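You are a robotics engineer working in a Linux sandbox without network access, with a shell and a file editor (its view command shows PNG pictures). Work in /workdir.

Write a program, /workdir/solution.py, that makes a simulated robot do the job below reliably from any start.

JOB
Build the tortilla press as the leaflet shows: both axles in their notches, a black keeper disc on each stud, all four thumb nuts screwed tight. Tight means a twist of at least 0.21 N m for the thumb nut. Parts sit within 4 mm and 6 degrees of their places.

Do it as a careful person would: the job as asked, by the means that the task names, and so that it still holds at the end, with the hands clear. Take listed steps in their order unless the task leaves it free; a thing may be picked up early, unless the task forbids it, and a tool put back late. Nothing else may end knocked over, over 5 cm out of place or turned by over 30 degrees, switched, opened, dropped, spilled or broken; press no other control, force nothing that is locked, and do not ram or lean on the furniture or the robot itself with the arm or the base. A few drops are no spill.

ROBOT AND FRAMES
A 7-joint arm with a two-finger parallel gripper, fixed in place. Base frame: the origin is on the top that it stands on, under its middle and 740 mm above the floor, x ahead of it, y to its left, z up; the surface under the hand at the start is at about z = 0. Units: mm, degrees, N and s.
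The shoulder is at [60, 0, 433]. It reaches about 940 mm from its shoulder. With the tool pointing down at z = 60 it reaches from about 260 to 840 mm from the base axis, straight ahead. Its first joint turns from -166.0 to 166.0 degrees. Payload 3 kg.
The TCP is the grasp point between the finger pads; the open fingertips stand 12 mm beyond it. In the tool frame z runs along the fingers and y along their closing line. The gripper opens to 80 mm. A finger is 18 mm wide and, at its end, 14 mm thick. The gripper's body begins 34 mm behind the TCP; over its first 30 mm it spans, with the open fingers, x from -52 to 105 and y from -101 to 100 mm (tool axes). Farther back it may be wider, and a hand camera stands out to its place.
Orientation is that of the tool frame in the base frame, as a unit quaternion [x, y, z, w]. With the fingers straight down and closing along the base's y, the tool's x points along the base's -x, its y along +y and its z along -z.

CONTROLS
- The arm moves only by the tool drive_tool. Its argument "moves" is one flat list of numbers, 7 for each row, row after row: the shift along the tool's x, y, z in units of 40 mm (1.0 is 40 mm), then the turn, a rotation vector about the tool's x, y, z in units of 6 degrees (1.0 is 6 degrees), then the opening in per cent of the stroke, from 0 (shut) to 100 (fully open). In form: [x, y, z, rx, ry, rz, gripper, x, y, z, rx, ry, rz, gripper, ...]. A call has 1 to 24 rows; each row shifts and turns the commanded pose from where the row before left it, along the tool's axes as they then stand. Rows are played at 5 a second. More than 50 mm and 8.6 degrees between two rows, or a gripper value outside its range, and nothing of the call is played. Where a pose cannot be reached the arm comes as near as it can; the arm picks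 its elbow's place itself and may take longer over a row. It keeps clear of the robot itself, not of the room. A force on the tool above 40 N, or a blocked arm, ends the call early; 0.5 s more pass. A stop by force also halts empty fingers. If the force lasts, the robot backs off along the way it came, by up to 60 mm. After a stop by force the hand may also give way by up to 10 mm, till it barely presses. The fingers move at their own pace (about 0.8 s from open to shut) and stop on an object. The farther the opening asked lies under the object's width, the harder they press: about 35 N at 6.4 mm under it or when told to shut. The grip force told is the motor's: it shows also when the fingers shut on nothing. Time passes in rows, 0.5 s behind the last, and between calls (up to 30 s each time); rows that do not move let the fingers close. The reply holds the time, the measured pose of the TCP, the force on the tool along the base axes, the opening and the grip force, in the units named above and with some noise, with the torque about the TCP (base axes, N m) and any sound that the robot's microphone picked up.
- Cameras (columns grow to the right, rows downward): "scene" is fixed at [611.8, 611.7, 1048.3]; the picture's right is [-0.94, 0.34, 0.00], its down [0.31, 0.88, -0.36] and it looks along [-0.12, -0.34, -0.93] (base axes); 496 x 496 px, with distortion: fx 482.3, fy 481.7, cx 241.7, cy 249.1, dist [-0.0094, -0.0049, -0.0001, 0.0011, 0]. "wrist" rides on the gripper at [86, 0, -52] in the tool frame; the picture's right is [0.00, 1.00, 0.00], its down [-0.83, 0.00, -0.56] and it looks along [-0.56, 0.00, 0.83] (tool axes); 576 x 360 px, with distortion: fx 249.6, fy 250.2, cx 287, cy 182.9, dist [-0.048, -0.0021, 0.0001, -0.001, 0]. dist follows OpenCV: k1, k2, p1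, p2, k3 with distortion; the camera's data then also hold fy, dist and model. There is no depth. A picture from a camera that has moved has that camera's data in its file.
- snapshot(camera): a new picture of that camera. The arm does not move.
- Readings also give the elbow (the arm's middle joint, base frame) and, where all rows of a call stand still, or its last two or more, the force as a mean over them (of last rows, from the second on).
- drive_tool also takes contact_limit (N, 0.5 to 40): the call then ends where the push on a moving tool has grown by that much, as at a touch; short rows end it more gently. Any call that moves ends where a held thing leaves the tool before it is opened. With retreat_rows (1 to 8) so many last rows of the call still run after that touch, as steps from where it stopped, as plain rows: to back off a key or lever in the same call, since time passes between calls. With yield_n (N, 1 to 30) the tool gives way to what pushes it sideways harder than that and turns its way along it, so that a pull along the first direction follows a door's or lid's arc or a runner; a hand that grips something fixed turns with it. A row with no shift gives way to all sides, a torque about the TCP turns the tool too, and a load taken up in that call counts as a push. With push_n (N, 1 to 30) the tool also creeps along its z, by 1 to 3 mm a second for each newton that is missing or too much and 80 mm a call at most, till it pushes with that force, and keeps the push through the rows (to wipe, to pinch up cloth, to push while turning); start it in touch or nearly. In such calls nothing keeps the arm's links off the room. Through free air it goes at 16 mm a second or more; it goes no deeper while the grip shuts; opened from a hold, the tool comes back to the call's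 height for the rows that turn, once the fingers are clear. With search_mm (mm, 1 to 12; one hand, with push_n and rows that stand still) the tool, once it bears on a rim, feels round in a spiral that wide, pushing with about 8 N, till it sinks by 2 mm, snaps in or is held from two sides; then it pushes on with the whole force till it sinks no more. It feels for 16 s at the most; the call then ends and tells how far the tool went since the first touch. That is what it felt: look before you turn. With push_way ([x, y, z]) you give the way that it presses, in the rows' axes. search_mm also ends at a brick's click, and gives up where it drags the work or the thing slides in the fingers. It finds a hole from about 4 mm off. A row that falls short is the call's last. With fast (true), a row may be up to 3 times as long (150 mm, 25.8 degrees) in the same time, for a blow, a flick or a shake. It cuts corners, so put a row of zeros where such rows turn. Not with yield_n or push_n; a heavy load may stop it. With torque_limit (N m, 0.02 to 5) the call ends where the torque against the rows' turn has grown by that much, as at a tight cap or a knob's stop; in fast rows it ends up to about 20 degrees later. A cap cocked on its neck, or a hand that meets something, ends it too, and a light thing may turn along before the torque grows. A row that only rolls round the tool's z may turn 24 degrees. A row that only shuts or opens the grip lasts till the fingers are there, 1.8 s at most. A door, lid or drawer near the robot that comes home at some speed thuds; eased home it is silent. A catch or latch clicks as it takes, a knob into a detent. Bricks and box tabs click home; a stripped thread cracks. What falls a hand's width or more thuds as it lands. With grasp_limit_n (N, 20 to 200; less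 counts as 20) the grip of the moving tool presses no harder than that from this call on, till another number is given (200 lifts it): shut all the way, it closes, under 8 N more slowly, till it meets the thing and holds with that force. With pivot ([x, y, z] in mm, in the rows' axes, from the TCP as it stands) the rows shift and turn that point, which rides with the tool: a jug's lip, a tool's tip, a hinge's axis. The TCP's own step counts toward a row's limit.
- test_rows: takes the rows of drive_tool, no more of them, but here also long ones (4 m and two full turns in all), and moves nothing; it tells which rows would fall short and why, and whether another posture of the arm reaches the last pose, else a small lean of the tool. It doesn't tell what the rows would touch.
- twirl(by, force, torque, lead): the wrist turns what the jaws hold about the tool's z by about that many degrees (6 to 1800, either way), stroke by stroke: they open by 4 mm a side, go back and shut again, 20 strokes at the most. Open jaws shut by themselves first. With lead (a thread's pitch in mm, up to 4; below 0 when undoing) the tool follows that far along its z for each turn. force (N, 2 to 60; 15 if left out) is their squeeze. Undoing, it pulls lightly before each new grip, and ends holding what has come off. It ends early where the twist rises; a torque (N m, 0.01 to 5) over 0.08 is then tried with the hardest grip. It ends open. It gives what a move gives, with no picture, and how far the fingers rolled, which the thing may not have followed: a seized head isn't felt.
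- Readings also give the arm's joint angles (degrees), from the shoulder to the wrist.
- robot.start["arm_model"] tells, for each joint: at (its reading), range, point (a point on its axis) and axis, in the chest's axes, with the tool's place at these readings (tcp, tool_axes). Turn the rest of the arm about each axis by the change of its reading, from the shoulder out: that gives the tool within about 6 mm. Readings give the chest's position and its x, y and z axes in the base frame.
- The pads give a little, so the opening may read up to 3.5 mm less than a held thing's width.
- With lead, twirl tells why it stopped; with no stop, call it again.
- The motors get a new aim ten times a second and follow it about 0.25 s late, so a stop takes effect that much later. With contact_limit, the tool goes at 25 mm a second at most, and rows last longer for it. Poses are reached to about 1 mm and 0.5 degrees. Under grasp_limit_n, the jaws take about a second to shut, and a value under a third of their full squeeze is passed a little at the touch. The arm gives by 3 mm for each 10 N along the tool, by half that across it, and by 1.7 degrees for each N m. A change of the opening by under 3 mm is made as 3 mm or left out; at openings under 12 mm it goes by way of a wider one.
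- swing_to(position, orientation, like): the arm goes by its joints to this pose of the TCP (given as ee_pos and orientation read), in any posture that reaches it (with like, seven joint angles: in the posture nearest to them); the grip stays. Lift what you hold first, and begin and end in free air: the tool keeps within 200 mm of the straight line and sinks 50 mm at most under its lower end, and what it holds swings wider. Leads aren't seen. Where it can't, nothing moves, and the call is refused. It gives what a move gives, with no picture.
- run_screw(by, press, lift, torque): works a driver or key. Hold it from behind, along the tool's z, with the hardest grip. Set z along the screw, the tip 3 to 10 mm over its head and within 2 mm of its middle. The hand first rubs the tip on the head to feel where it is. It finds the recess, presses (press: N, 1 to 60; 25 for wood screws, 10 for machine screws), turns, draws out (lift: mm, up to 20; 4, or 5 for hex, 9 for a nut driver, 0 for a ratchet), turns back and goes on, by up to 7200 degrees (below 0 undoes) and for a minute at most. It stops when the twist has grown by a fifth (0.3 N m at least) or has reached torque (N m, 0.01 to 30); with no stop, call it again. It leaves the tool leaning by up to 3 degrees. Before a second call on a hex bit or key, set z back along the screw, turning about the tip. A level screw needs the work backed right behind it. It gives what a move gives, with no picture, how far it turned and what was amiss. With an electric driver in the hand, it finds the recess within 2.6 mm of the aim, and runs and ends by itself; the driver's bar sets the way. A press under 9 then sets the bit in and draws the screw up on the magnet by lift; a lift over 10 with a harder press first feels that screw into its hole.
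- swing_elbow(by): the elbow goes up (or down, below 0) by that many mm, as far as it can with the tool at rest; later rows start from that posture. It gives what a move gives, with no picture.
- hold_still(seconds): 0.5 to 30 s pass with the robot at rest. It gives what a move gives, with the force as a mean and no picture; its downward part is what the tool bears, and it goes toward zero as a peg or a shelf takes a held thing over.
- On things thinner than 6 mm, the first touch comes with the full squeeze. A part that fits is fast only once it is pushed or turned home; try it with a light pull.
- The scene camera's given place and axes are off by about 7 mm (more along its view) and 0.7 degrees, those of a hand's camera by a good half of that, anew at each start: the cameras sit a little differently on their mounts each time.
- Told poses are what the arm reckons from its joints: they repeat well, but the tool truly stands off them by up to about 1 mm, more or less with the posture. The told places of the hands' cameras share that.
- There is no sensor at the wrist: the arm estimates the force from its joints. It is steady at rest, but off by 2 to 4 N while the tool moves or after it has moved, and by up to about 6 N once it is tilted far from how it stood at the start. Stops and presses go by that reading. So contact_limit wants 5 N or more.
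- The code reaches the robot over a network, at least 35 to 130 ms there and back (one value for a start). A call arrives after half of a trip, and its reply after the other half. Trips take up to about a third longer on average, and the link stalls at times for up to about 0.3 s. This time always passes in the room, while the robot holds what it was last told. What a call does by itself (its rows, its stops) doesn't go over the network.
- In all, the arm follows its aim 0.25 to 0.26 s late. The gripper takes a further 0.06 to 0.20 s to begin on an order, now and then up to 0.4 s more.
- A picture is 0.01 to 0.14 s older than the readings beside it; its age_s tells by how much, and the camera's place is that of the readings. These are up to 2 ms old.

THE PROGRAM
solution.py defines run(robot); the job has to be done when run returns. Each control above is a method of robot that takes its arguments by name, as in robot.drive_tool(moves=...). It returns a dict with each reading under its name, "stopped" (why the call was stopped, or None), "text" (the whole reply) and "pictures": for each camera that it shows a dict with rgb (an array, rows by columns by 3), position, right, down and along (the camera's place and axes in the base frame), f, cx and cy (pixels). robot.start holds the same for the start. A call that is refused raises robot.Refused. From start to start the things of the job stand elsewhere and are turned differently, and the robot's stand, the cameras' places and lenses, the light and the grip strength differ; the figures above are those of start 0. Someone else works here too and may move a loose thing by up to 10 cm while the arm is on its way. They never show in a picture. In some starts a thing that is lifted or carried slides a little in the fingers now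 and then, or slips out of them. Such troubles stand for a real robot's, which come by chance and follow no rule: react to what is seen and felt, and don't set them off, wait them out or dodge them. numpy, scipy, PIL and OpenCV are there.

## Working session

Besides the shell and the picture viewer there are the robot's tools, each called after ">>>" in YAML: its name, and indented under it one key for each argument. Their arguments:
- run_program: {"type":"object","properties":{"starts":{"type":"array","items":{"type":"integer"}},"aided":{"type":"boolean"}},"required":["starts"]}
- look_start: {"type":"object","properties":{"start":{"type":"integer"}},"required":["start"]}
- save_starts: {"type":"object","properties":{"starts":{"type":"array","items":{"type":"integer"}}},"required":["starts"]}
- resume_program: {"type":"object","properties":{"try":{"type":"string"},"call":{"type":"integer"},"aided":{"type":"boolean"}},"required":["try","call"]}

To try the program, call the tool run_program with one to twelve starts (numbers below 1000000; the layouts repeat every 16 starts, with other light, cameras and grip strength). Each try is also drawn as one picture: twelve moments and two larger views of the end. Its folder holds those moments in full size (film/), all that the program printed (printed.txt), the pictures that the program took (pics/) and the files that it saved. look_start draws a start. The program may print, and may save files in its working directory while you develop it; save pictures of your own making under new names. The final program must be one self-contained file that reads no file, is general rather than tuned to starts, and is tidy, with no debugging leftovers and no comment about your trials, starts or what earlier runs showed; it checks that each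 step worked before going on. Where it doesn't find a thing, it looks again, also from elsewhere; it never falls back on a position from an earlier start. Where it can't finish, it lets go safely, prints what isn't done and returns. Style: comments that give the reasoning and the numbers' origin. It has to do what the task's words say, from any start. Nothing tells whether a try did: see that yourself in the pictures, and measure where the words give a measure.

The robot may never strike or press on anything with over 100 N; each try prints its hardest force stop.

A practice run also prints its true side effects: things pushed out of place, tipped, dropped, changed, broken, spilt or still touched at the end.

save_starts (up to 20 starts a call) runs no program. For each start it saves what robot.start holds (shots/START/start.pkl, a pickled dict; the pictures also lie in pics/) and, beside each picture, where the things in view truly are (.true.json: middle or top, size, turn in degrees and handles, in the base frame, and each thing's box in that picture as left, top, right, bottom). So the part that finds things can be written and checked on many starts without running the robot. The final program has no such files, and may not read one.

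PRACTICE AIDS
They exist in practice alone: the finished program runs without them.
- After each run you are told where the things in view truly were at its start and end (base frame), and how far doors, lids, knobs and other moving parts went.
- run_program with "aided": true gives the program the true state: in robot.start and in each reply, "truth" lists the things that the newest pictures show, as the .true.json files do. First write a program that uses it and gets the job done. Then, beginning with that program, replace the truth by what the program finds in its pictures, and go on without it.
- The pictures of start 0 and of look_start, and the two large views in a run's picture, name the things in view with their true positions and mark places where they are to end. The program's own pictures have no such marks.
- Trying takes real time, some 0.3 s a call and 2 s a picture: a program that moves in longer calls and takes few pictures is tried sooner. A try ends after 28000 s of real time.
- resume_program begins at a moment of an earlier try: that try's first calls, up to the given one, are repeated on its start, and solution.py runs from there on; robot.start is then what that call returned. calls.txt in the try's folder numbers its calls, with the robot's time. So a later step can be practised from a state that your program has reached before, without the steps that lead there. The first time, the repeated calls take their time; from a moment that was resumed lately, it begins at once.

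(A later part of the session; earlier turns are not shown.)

View /tmp/g0.png

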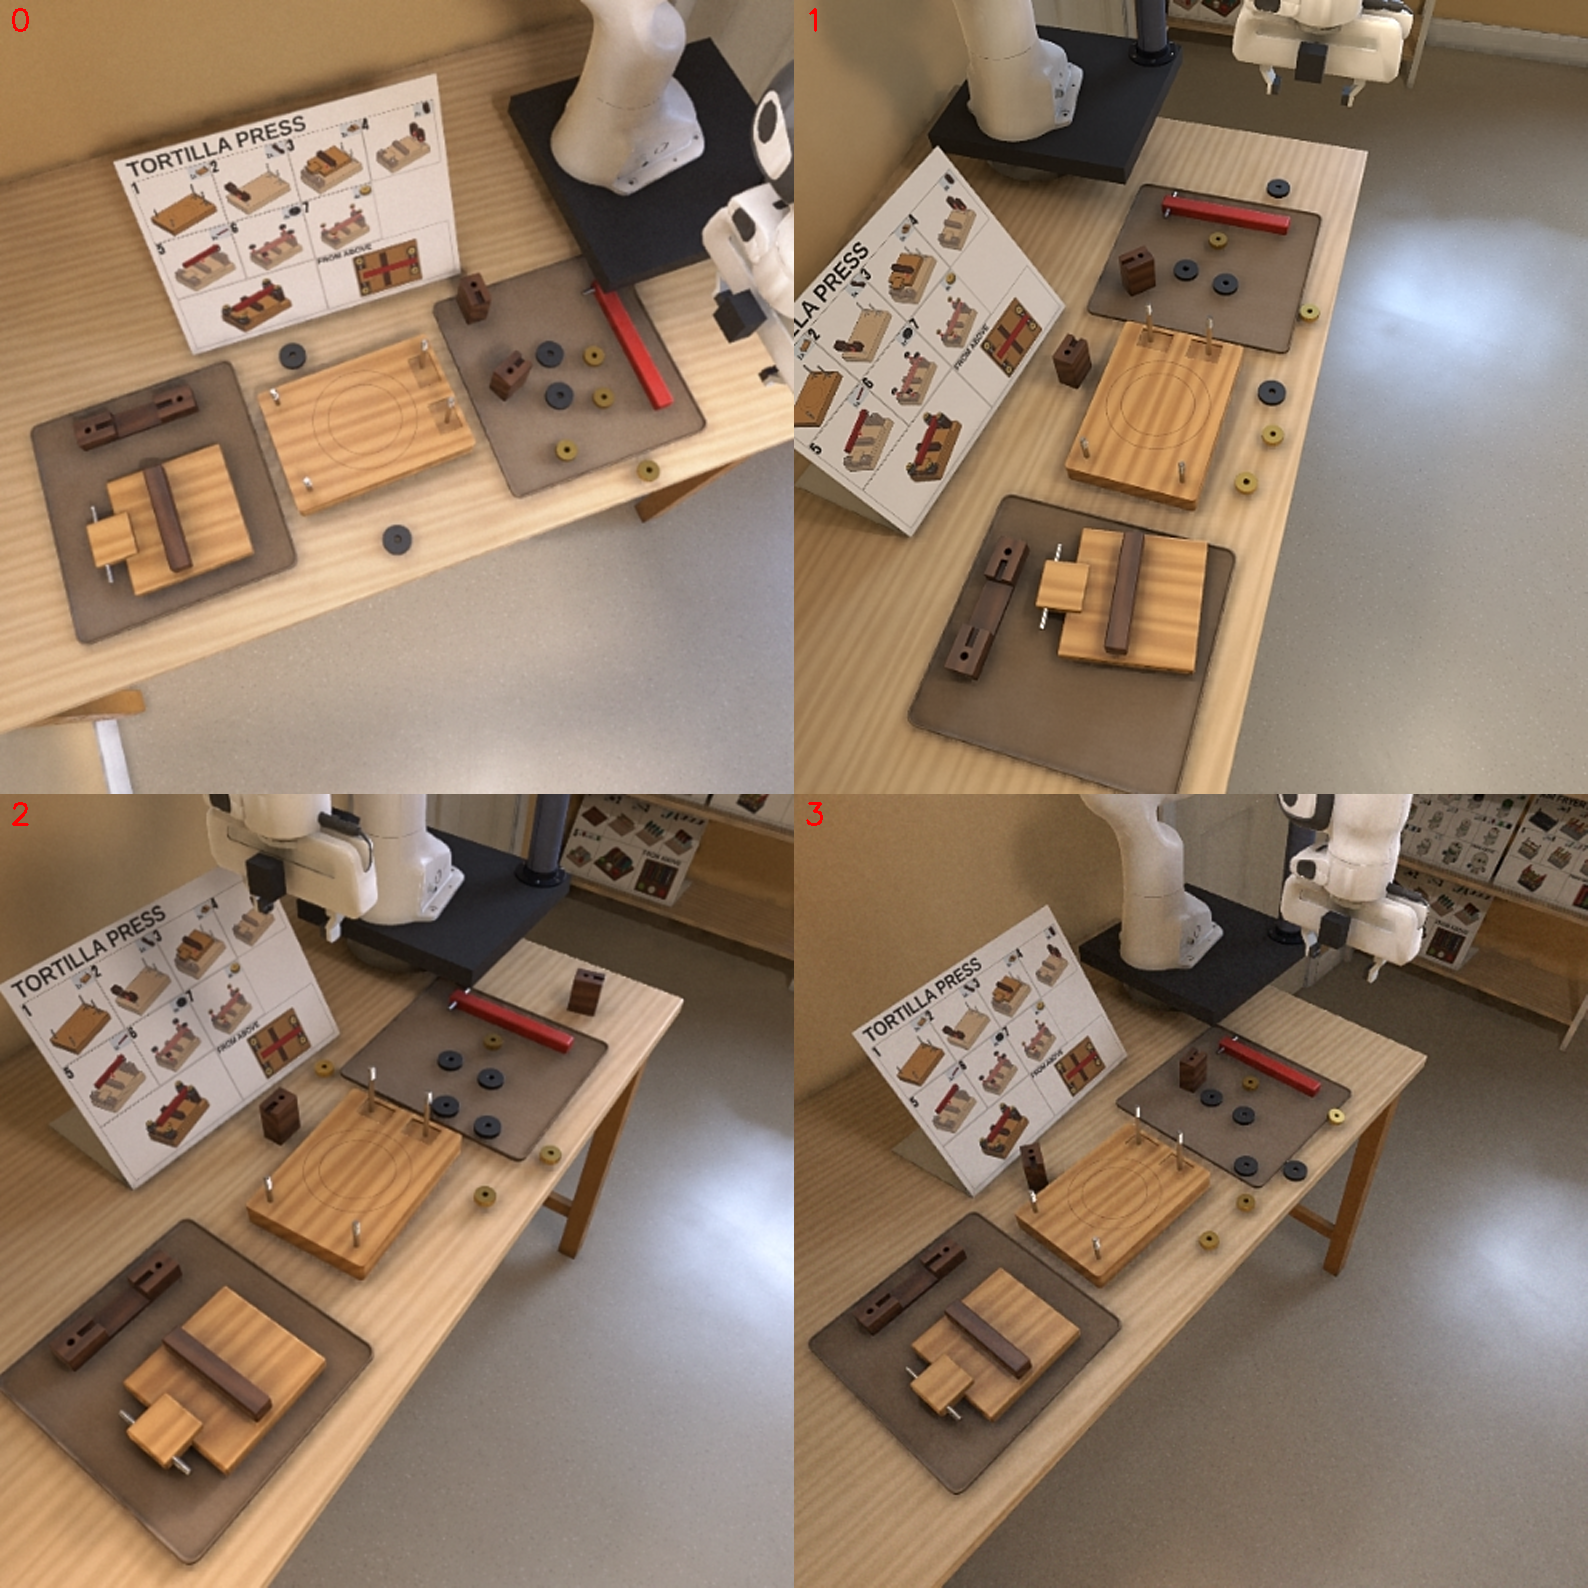

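View /tmp/g1.png

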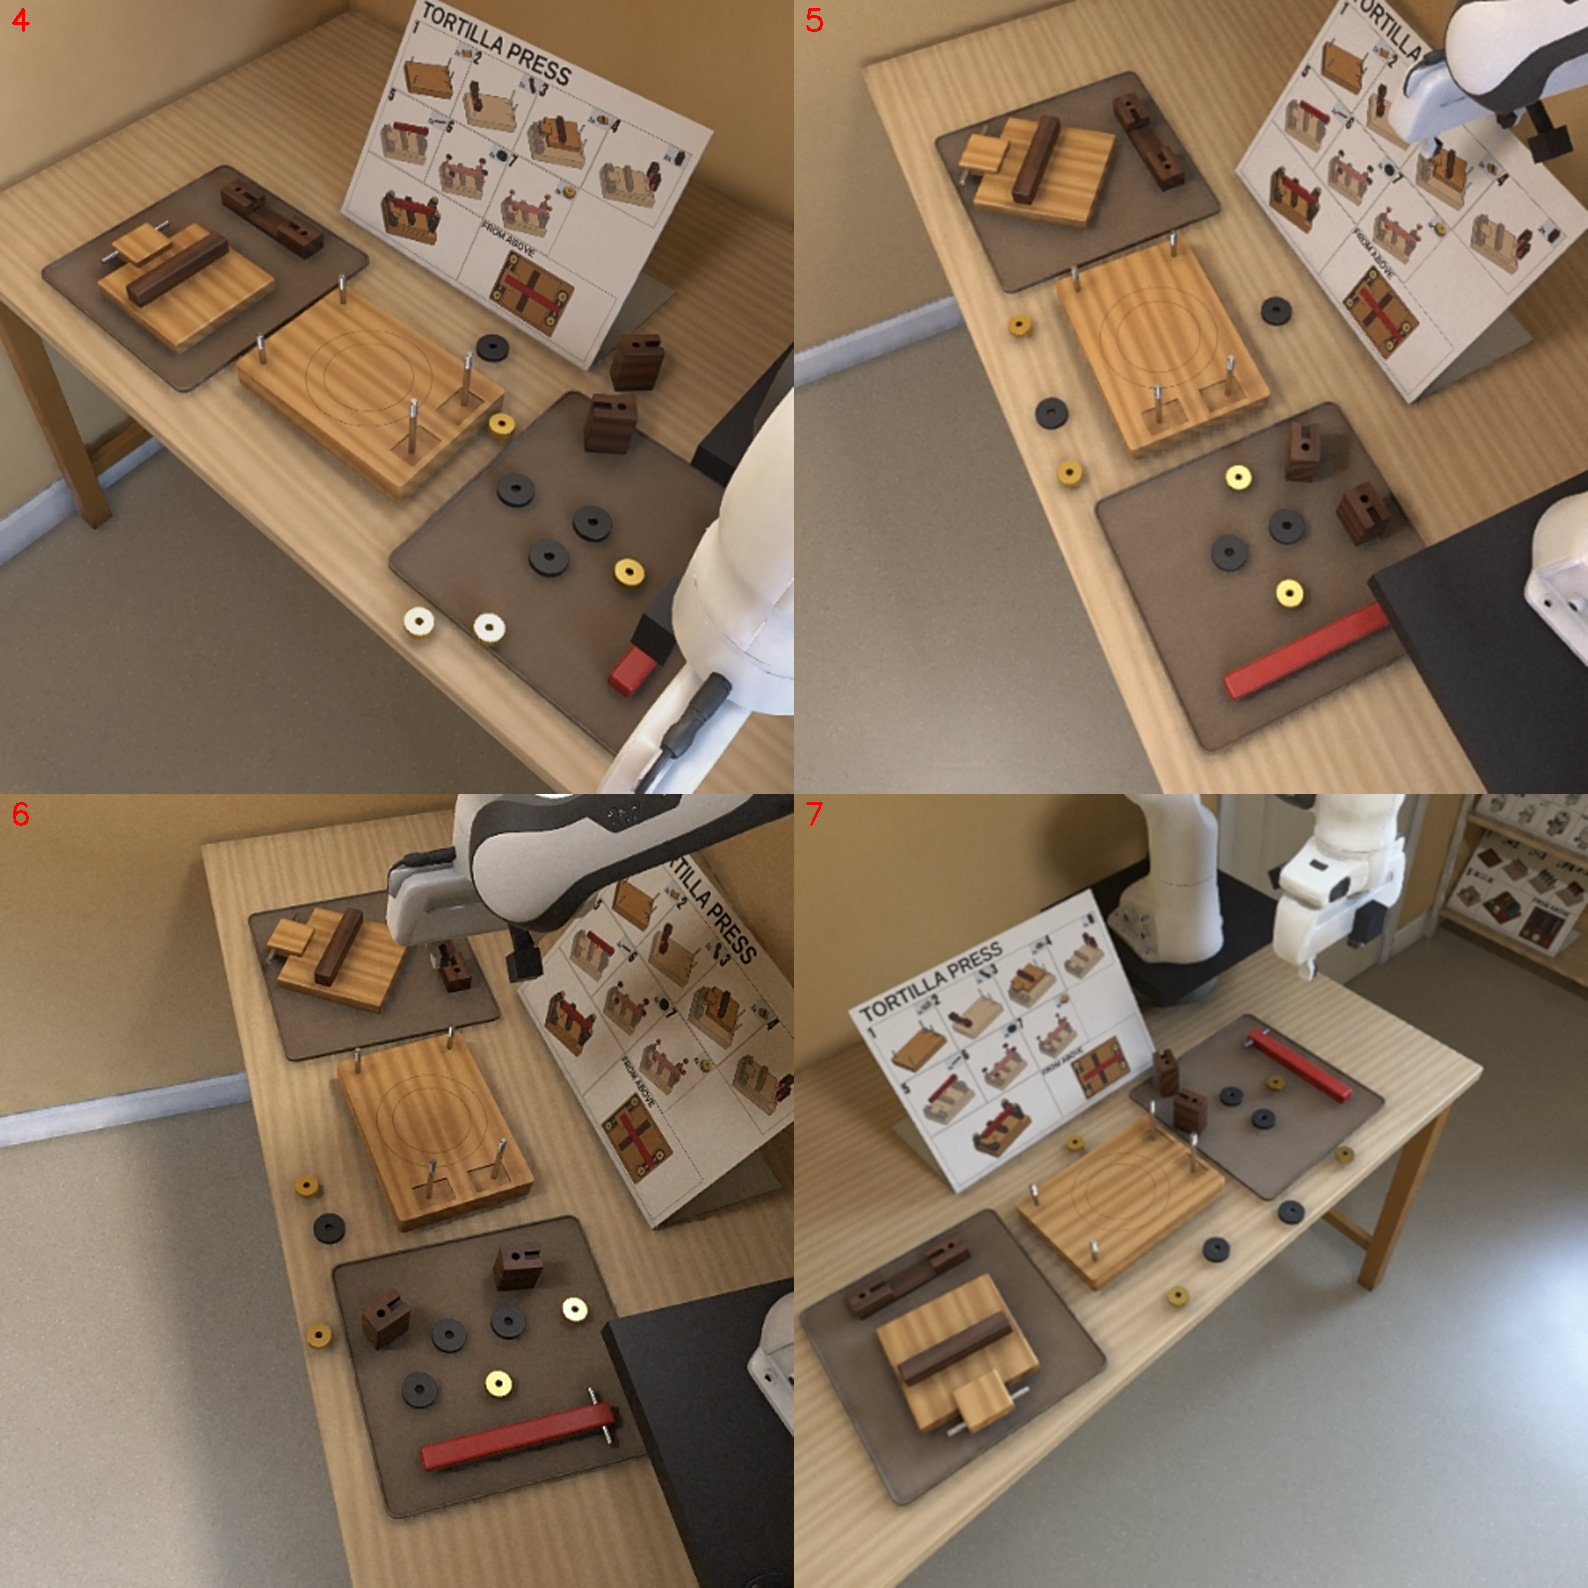

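View /tmp/g2.png

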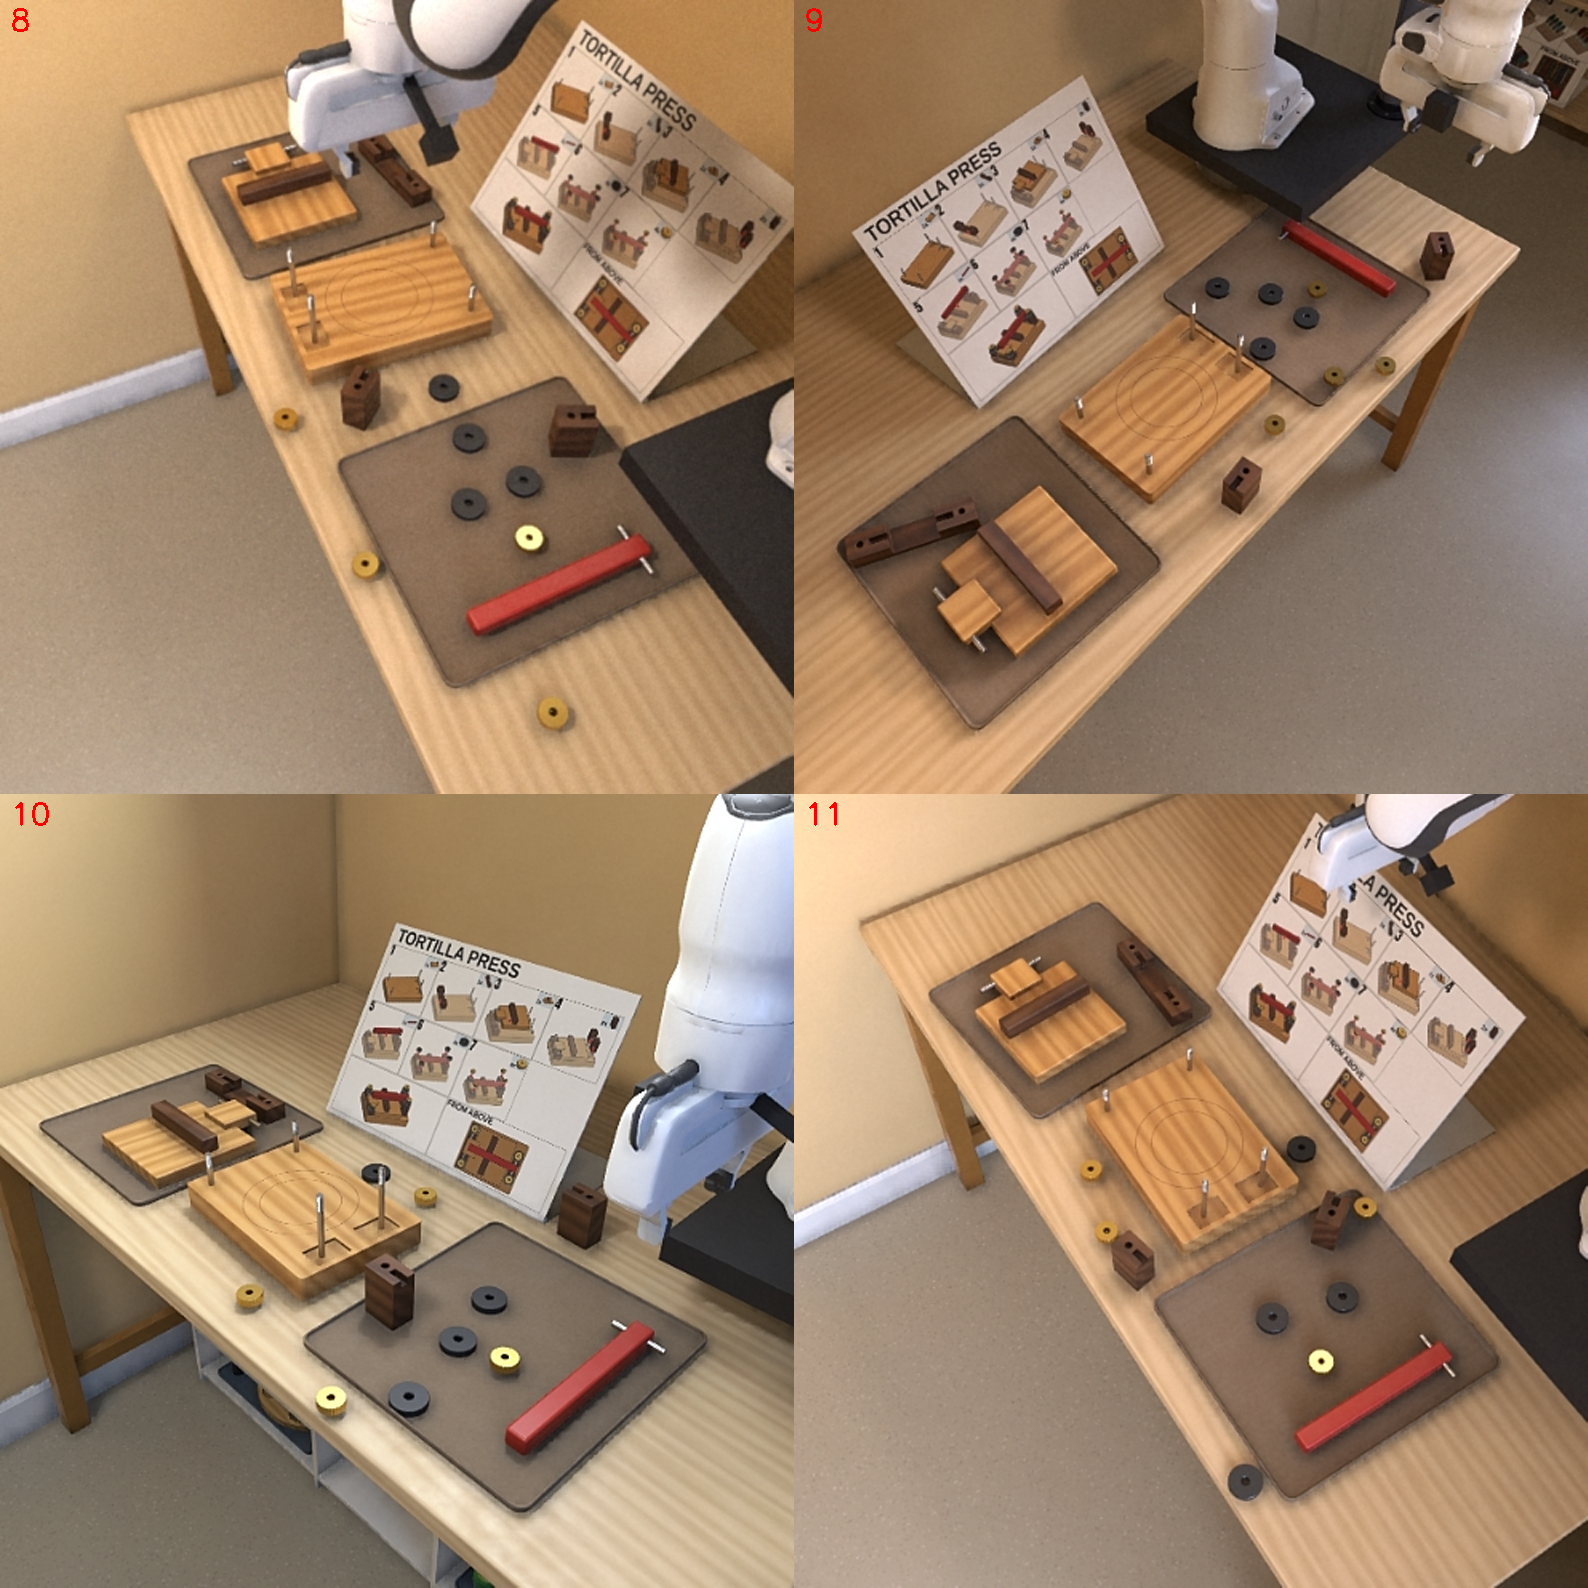

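View /tmp/g3.png

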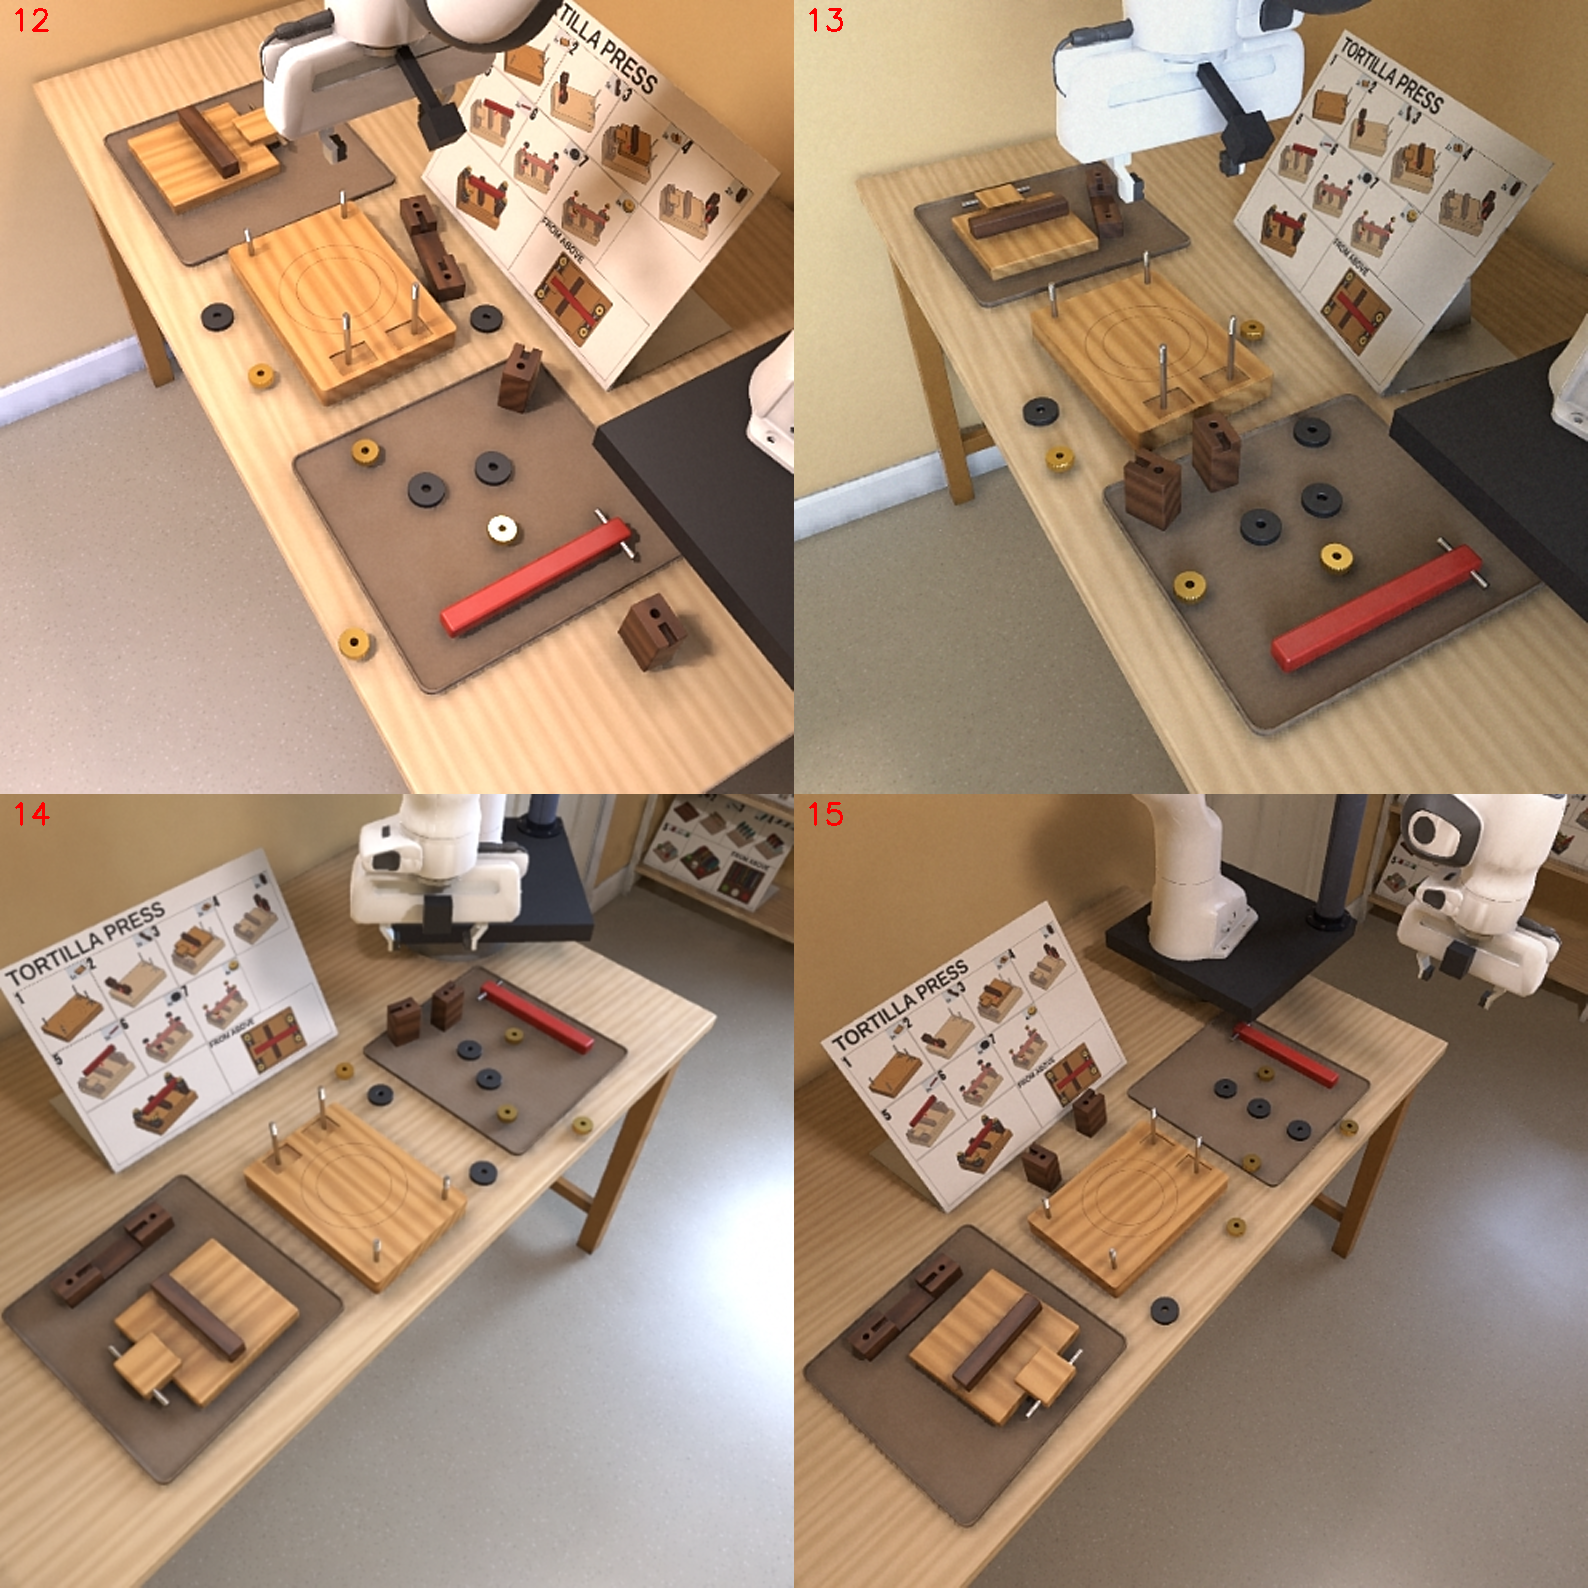

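>>> look_start:
  start: 8

```text
t: 0.0
ee_pos: [431.7, 355.8, 332.4]
orientation: [0.001, 1.0, 0.0, -0.001]
force: [0.0, 0.0, 0.0]
ft_torque: [0.0, 0.0, 0.0]
finger_gap: 80.0
gripper_force: 0.0
joint angles: [43.3, 1.9, 0.5, 132.0, 0.0, 46.2, 43.8]
elbow: [126.9, 63.9, 746.0]
chest position: [-0.1, 0.0, 433.0]
chest axes: [[1.0, 0.0, 0.0], [0.0, 1.0, 0.0], [0.0, 0.0, 1.0]]
pictures: runs/002_start8/pics/000_scene.png, runs/002_start8/pics/000_wrist.png
```

View /workdir/runs/002_start8/pics/000_wrist.png

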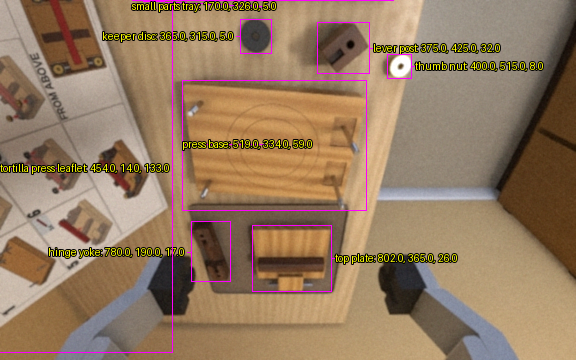

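```bash
cd /workdir; python3 -c "
import cv2, numpy as np, json
ims=[]
for s in range(16):
    im=cv2.imread(f'shots/{s}/pics/000_wrist.png')
    cv2.putText(im,str(s),(10,30),0,1,(0,0,255),2)
    ims.append(im)
ims=ims[:15]
cv2.imwrite('/tmp/a.png',np.vstack([np.hstack(ims[i:i+3]) for i in range(0,15,3)]))
for s in range(16):
    t=json.load(open(f'shots/{s}/pics/000_scene.true.json'))['things']+json.load(open(f'shots/{s}/pics/000_wrist.true.json'))['things']
    print(s,{(x['name'],tuple(x['size'])) for x in t if x['name'] not in('press base','hinge yoke','top plate','lever post','press lever','keeper disc','thumb nut')}, {(x['name'][-4:],tuple(map(int,x['size']))) for x in t if x['name'] in('press base','hinge yoke','top plate','lever post','press lever','keeper disc','thumb nut')} if s<3 else '')
"
```

```text
0 {('small parts tray', (300.0, 320.0, 9.0))} {(' nut', (30, 30, 15)), ('post', (32, 46, 64)), ('base', (256, 180, 117)), ('late', (196, 160, 44)), ('disc', (40, 40, 9)), ('yoke', (36, 168, 26)), ('ever', (216, 63, 22))}
1 {('small parts tray', (300.0, 320.0, 9.0))} {(' nut', (30, 30, 15)), ('post', (32, 46, 64)), ('base', (256, 180, 117)), ('late', (196, 160, 44)), ('disc', (40, 40, 9)), ('yoke', (36, 168, 26)), ('ever', (216, 63, 22))}
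2 {('small parts tray', (300.0, 320.0, 9.0)), ('tortilla press leaflet', (420.0, 193.0, 265.0))} {(' nut', (30, 30, 15)), ('post', (32, 46, 64)), ('base', (256, 180, 117)), ('late', (196, 160, 44)), ('disc', (40, 40, 9)), ('yoke', (36, 168, 26)), ('ever', (216, 63, 22))}
3 {('small parts tray', (300.0, 320.0, 9.0))} 
4 {('small parts tray', (300.0, 320.0, 9.0))} 
5 {('tortilla press leaflet', (420.0, 193.0, 265.0))} 
6 {('tortilla press leaflet', (420.0, 193.0, 265.0)), ('large parts tray', (300.0, 320.0, 9.0))} 
7 {('small parts tray', (300.0, 320.0, 9.0))} 
8 {('small parts tray', (300.0, 320.0, 9.0)), ('tortilla press leaflet', (420.0, 193.0, 265.0))} 
9 {('small parts tray', (300.0, 320.0, 9.0))} 
10 {('small parts tray', (300.0, 320.0, 9.0))} 
11 {('tortilla press leaflet', (420.0, 193.0, 265.0))} 
12 {('small parts tray', (300.0, 320.0, 9.0)), ('tortilla press leaflet', (420.0, 193.0, 265.0))} 
13 {('small parts tray', (300.0, 320.0, 9.0))} 
14 {('small parts tray', (300.0, 320.0, 9.0)), ('tortilla press leaflet', (420.0, 193.0, 265.0))} 
15 {('small parts tray', (300.0, 320.0, 9.0))} 
```

View /tmp/a.png

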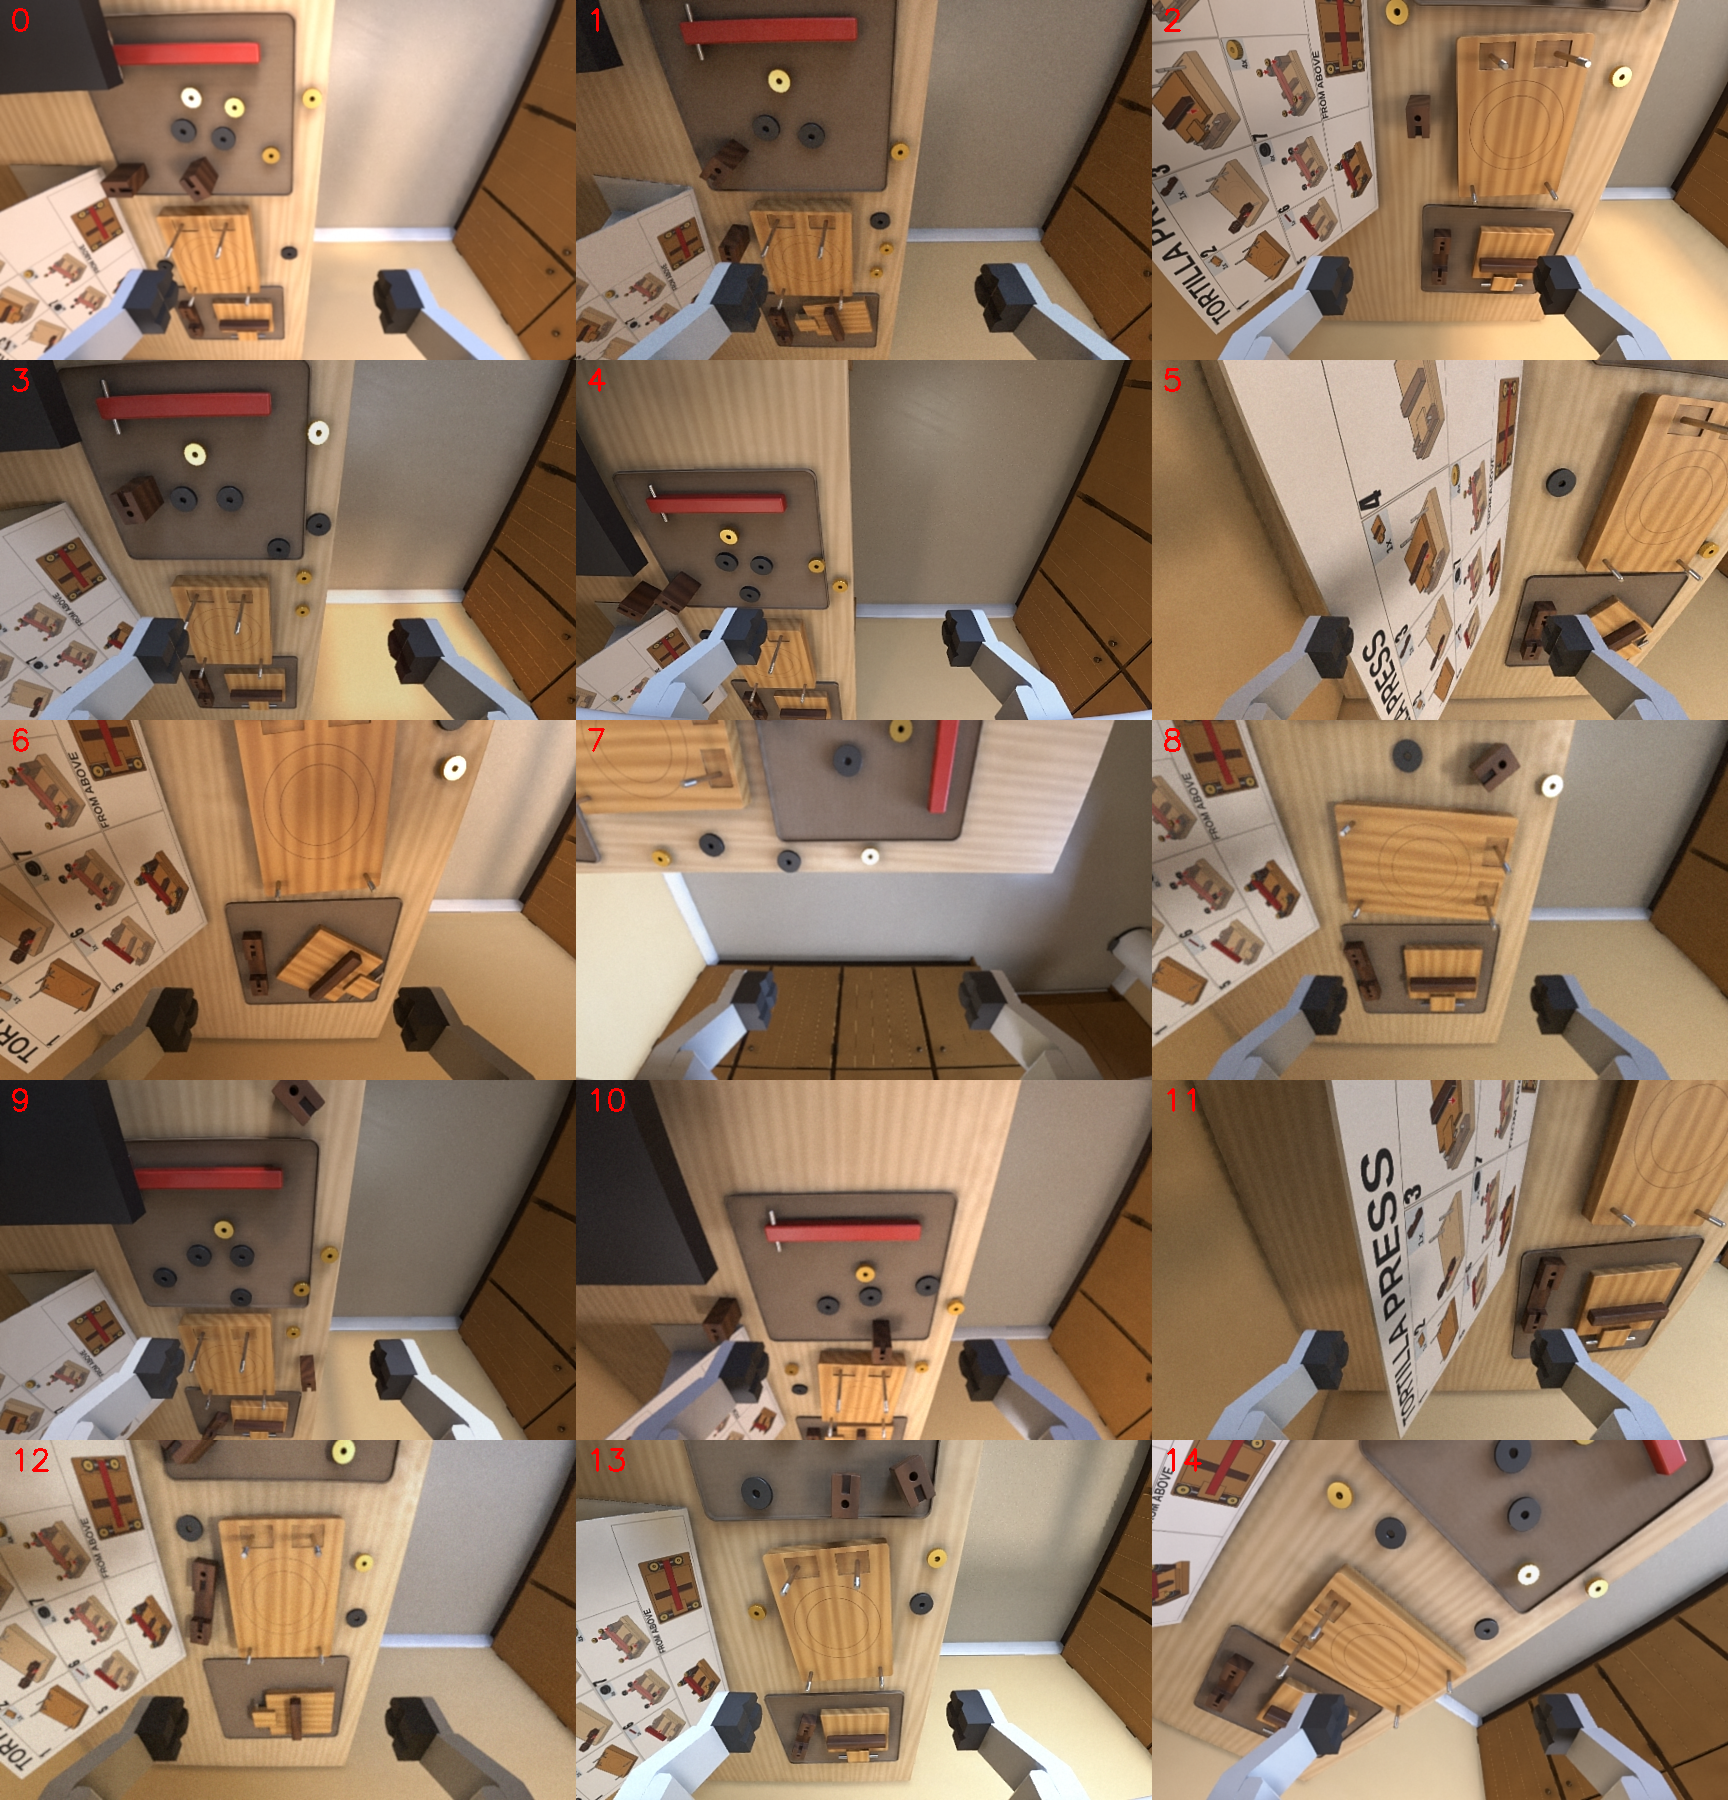

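```bash
mkdir -p /workdir/dev; cd /workdir; cat > solution.py <<'EOF'
import numpy as np, pickle, time
from scipy.spatial.transform import Rotation as Rot
CAM_P=np.array([86.,0,-52]); a=np.radians(34.1)
CAM_R=np.array([[0,1,0],[-np.cos(a),0,-np.sin(a)],[-np.sin(a),0,np.cos(a)]]).T
def unit(v): v=np.array(v,float); return v/np.linalg.norm(v)
def campose(target,along,dist,down):
    along=unit(along); down=np.array(down,float); down=unit(down-along*(down@along)); right=np.cross(down,along)
    Rc=np.column_stack([right,down,along]); R=Rc@CAM_R.T
    return np.array(target)-along*dist-R@CAM_P,R
def down(yaw):
    return Rot.from_euler('z',yaw,degrees=True).as_matrix()@np.diag([-1.,1,-1])
log=[]
def run(robot):
    def go(p,R,name):
        try:
            r=robot.swing_to(position=[float(x) for x in p],orientation=[float(x) for x in Rot.from_matrix(R).as_quat()])
        except robot.Refused as e:
            print('refused',name,e); return
        print(name,np.round(p),r['text'].replace('\n',' | '), list(r.get('pictures',{})))
        s=robot.snapshot(camera='wrist')
        log.append((name,s))
    print([k for k in robot.start], dir(robot))
    r=robot.drive_tool(moves=[0,0,0,0,0,0,100]); print(r['text'],list(r),list(r['pictures']))
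    # leaflet
    n=np.array([0,-0.8,-0.6])
    go(*campose([520,-30,140],[0,-0.6,-0.8],290,[0,-1,0]),'leaf')
    for x in (660,560,460,380):
        go(*campose([x,-55,180],[0,-0.6,-0.8],190,[0,-1,0]),'leaf')
    for x in (430,600):
        go(*campose([x,20,70],[0,-0.5,-0.85],190,[0,-1,0]),'leaf')
    pickle.dump(log,open('log.pkl','wb'))
EOF
```

```text
(no output)
```

>>> run_program:
  starts: [0]
  aided: true

```text
start 0: the program ran to its end; ended at 16 s after 15 calls; force stops 0; side effects: none; picture: runs/003_start0/film.png
truly, at the start (base frame, mm): press base middle [525.0, 264.0, 59.0], turned -178.0 degrees; hinge yoke middle [825.0, 145.0, 17.0], turned -89.0 degrees; top plate middle [822.0, 305.0, 26.0], turned -179.0 degrees; lever post middle [314.0, 144.0, 36.0], turned -180.0 degrees; lever post middle [312.0, 275.0, 36.0], turned -66.0 degrees; press lever middle [120.0, 278.0, 15.0], turned -90.0 degrees; keeper disc middle [589.0, 125.0, 5.0], turned -22.0 degrees; keeper disc middle [236.0, 254.0, 9.0], turned 7.0 degrees; keeper disc middle [539.0, 431.0, 5.0], turned -152.0 degrees; keeper disc middle [250.0, 318.0, 9.0], turned 180.0 degrees; thumb nut middle [277.0, 397.0, 12.0], turned 47.0 degrees; thumb nut middle [195.0, 344.0, 12.0], turned 160.0 degrees; thumb nut middle [182.0, 462.0, 8.0], turned -38.0 degrees; thumb nut middle [180.0, 281.0, 12.0], turned 180.0 degrees; small parts tray middle [220.0, 276.0, 5.0], turned -180.0 degrees
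truly, at the end (base frame, mm): press base middle [525.0, 264.0, 59.0], turned -178.0 degrees; hinge yoke middle [825.0, 145.0, 17.0], turned -89.0 degrees; top plate middle [822.0, 305.0, 26.0], turned -179.0 degrees; lever post middle [314.0, 144.0, 36.0], turned -180.0 degrees; lever post middle [312.0, 275.0, 36.0], turned -66.0 degrees; press lever middle [120.0, 278.0, 15.0], turned -90.0 degrees; keeper disc middle [589.0, 125.0, 5.0], turned -22.0 degrees; keeper disc middle [236.0, 254.0, 9.0], turned 7.0 degrees; keeper disc middle [539.0, 431.0, 5.0], turned -152.0 degrees; keeper disc middle [250.0, 318.0, 9.0], turned 180.0 degrees; thumb nut middle [277.0, 397.0, 12.0], turned 47.0 degrees; thumb nut middle [195.0, 344.0, 12.0], turned 160.0 degrees; thumb nut middle [182.0, 462.0, 8.0], turned -38.0 degrees; thumb nut middle [180.0, 281.0, 12.0], turned 180.0 degrees; tortilla press leaflet middle [514.0, -19.0, 133.0], turned 179.0 degrees; large parts tray middle [823.0, 260.0, 5.0], turned -179.0 degrees
axes: [[1.0, 0.0, 0.0], [0.0, 1.0, 0.0], [0.0, 0.0, 1.0]] []
leaf [660. -29. 284.] t: 6.0 | ee_pos: [659.7, -29.6, 283.9] | orientation: [0.707, 0.707, -0.018, 0.017] | force: [-1.7, 1.2, -1.8] | ft_torque: [-0.22, -0.14, 0.01] | finger_gap: 79.9 | gripper_force: 0.0 | joint angles: [22.2, 21.3, -25.6, 115.5, 8.6, 45.4, 82.1] | elbow: [244.0, 37.3, 699.8] | chest position: [-0.2, -0.1, 433.0] | chest axes: [[1.0, 0.0, 0.0], [0.0, 1.0, 0.0], [0.0, 0.0, 1.0]] []
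leaf [560. -29. 284.] t: 7.4 | ee_pos: [559.8, -29.4, 284.3] | orientation: [0.708, 0.706, -0.015, 0.02] | force: [0.3, 0.4, -1.3] | ft_torque: [0.05, 0.0, -0.07] | finger_gap: 79.9 | gripper_force: 0.1 | joint angles: [34.9, 6.0, -37.5, 137.0, 1.4, 37.7, 86.6] | elbow: [169.0, 15.1, 740.0] | chest position: [-0.2, -0.1, 433.0] | chest axes: [[1.0, 0.0, 0.0], [0.0, 1.0, 0.0], [0.0, 0.0, 1.0]] []
leaf [460. -29. 284.] t: 9.3 | ee_pos: [460.0, -29.5, 284.8] | orientation: [0.707, 0.706, -0.017, 0.018] | force: [-1.2, 0.8, -0.8] | ft_torque: [-0.12, -0.02, -0.08] | finger_gap: 79.9 | gripper_force: 0.0 | joint angles: [-2.2, -10.3, -1.6, 155.4, -5.4, 34.8, 90.8] | elbow: [84.0, -3.0, 759.0] | chest position: [-0.2, -0.1, 433.0] | chest axes: [[1.0, 0.0, 0.0], [0.0, 1.0, 0.0], [0.0, 0.0, 1.0]] []
leaf [380. -29. 284.] t: 12.2 | ee_pos: [380.1, -29.6, 283.3] | orientation: [0.706, 0.708, -0.015, 0.019] | force: [0.6, 2.0, -1.5] | ft_torque: [-0.36, -0.01, -0.1] | finger_gap: 79.9 | gripper_force: 0.0 | joint angles: [-64.0, -56.2, 71.1, 164.3, 60.7, 60.3, 43.5] | elbow: [21.9, 256.9, 630.9] | chest position: [-0.2, -0.1, 433.0] | chest axes: [[1.0, 0.0, 0.0], [0.0, 1.0, 0.0], [0.0, 0.0, 1.0]] []
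leaf [430.  34. 176.] t: 13.9 | ee_pos: [429.6, 33.6, 176.4] | orientation: [0.706, 0.708, 0.022, -0.022] | force: [-2.3, -0.1, -1.6] | ft_torque: [0.03, -0.36, -0.02] | finger_gap: 79.9 | gripper_force: 0.0 | joint angles: [-86.1, -40.8, 104.1, 153.8, 76.7, 44.1, 41.4] | elbow: [125.1, 227.0, 659.0] | chest position: [-0.2, -0.1, 433.0] | chest axes: [[1.0, 0.0, 0.0], [0.0, 1.0, 0.0], [0.0, 0.0, 1.0]] []
leaf [600.  34. 176.] t: 15.6 | ee_pos: [599.5, 33.6, 176.1] | orientation: [0.706, 0.708, 0.022, -0.022] | force: [-0.4, 0.2, -1.1] | ft_torque: [-0.2, -0.12, -0.03] | finger_gap: 79.9 | gripper_force: 0.0 | joint angles: [-113.4, -51.7, 116.1, 123.3, 68.4, 53.4, 49.2] | elbow: [234.9, 218.8, 600.9] | chest position: [-0.1, -0.1, 433.0] | chest axes: [[1.0, -0.0001, 0.0], [0.0001, 1.0, 0.0], [0.0, 0.0, 1.0]] []
```

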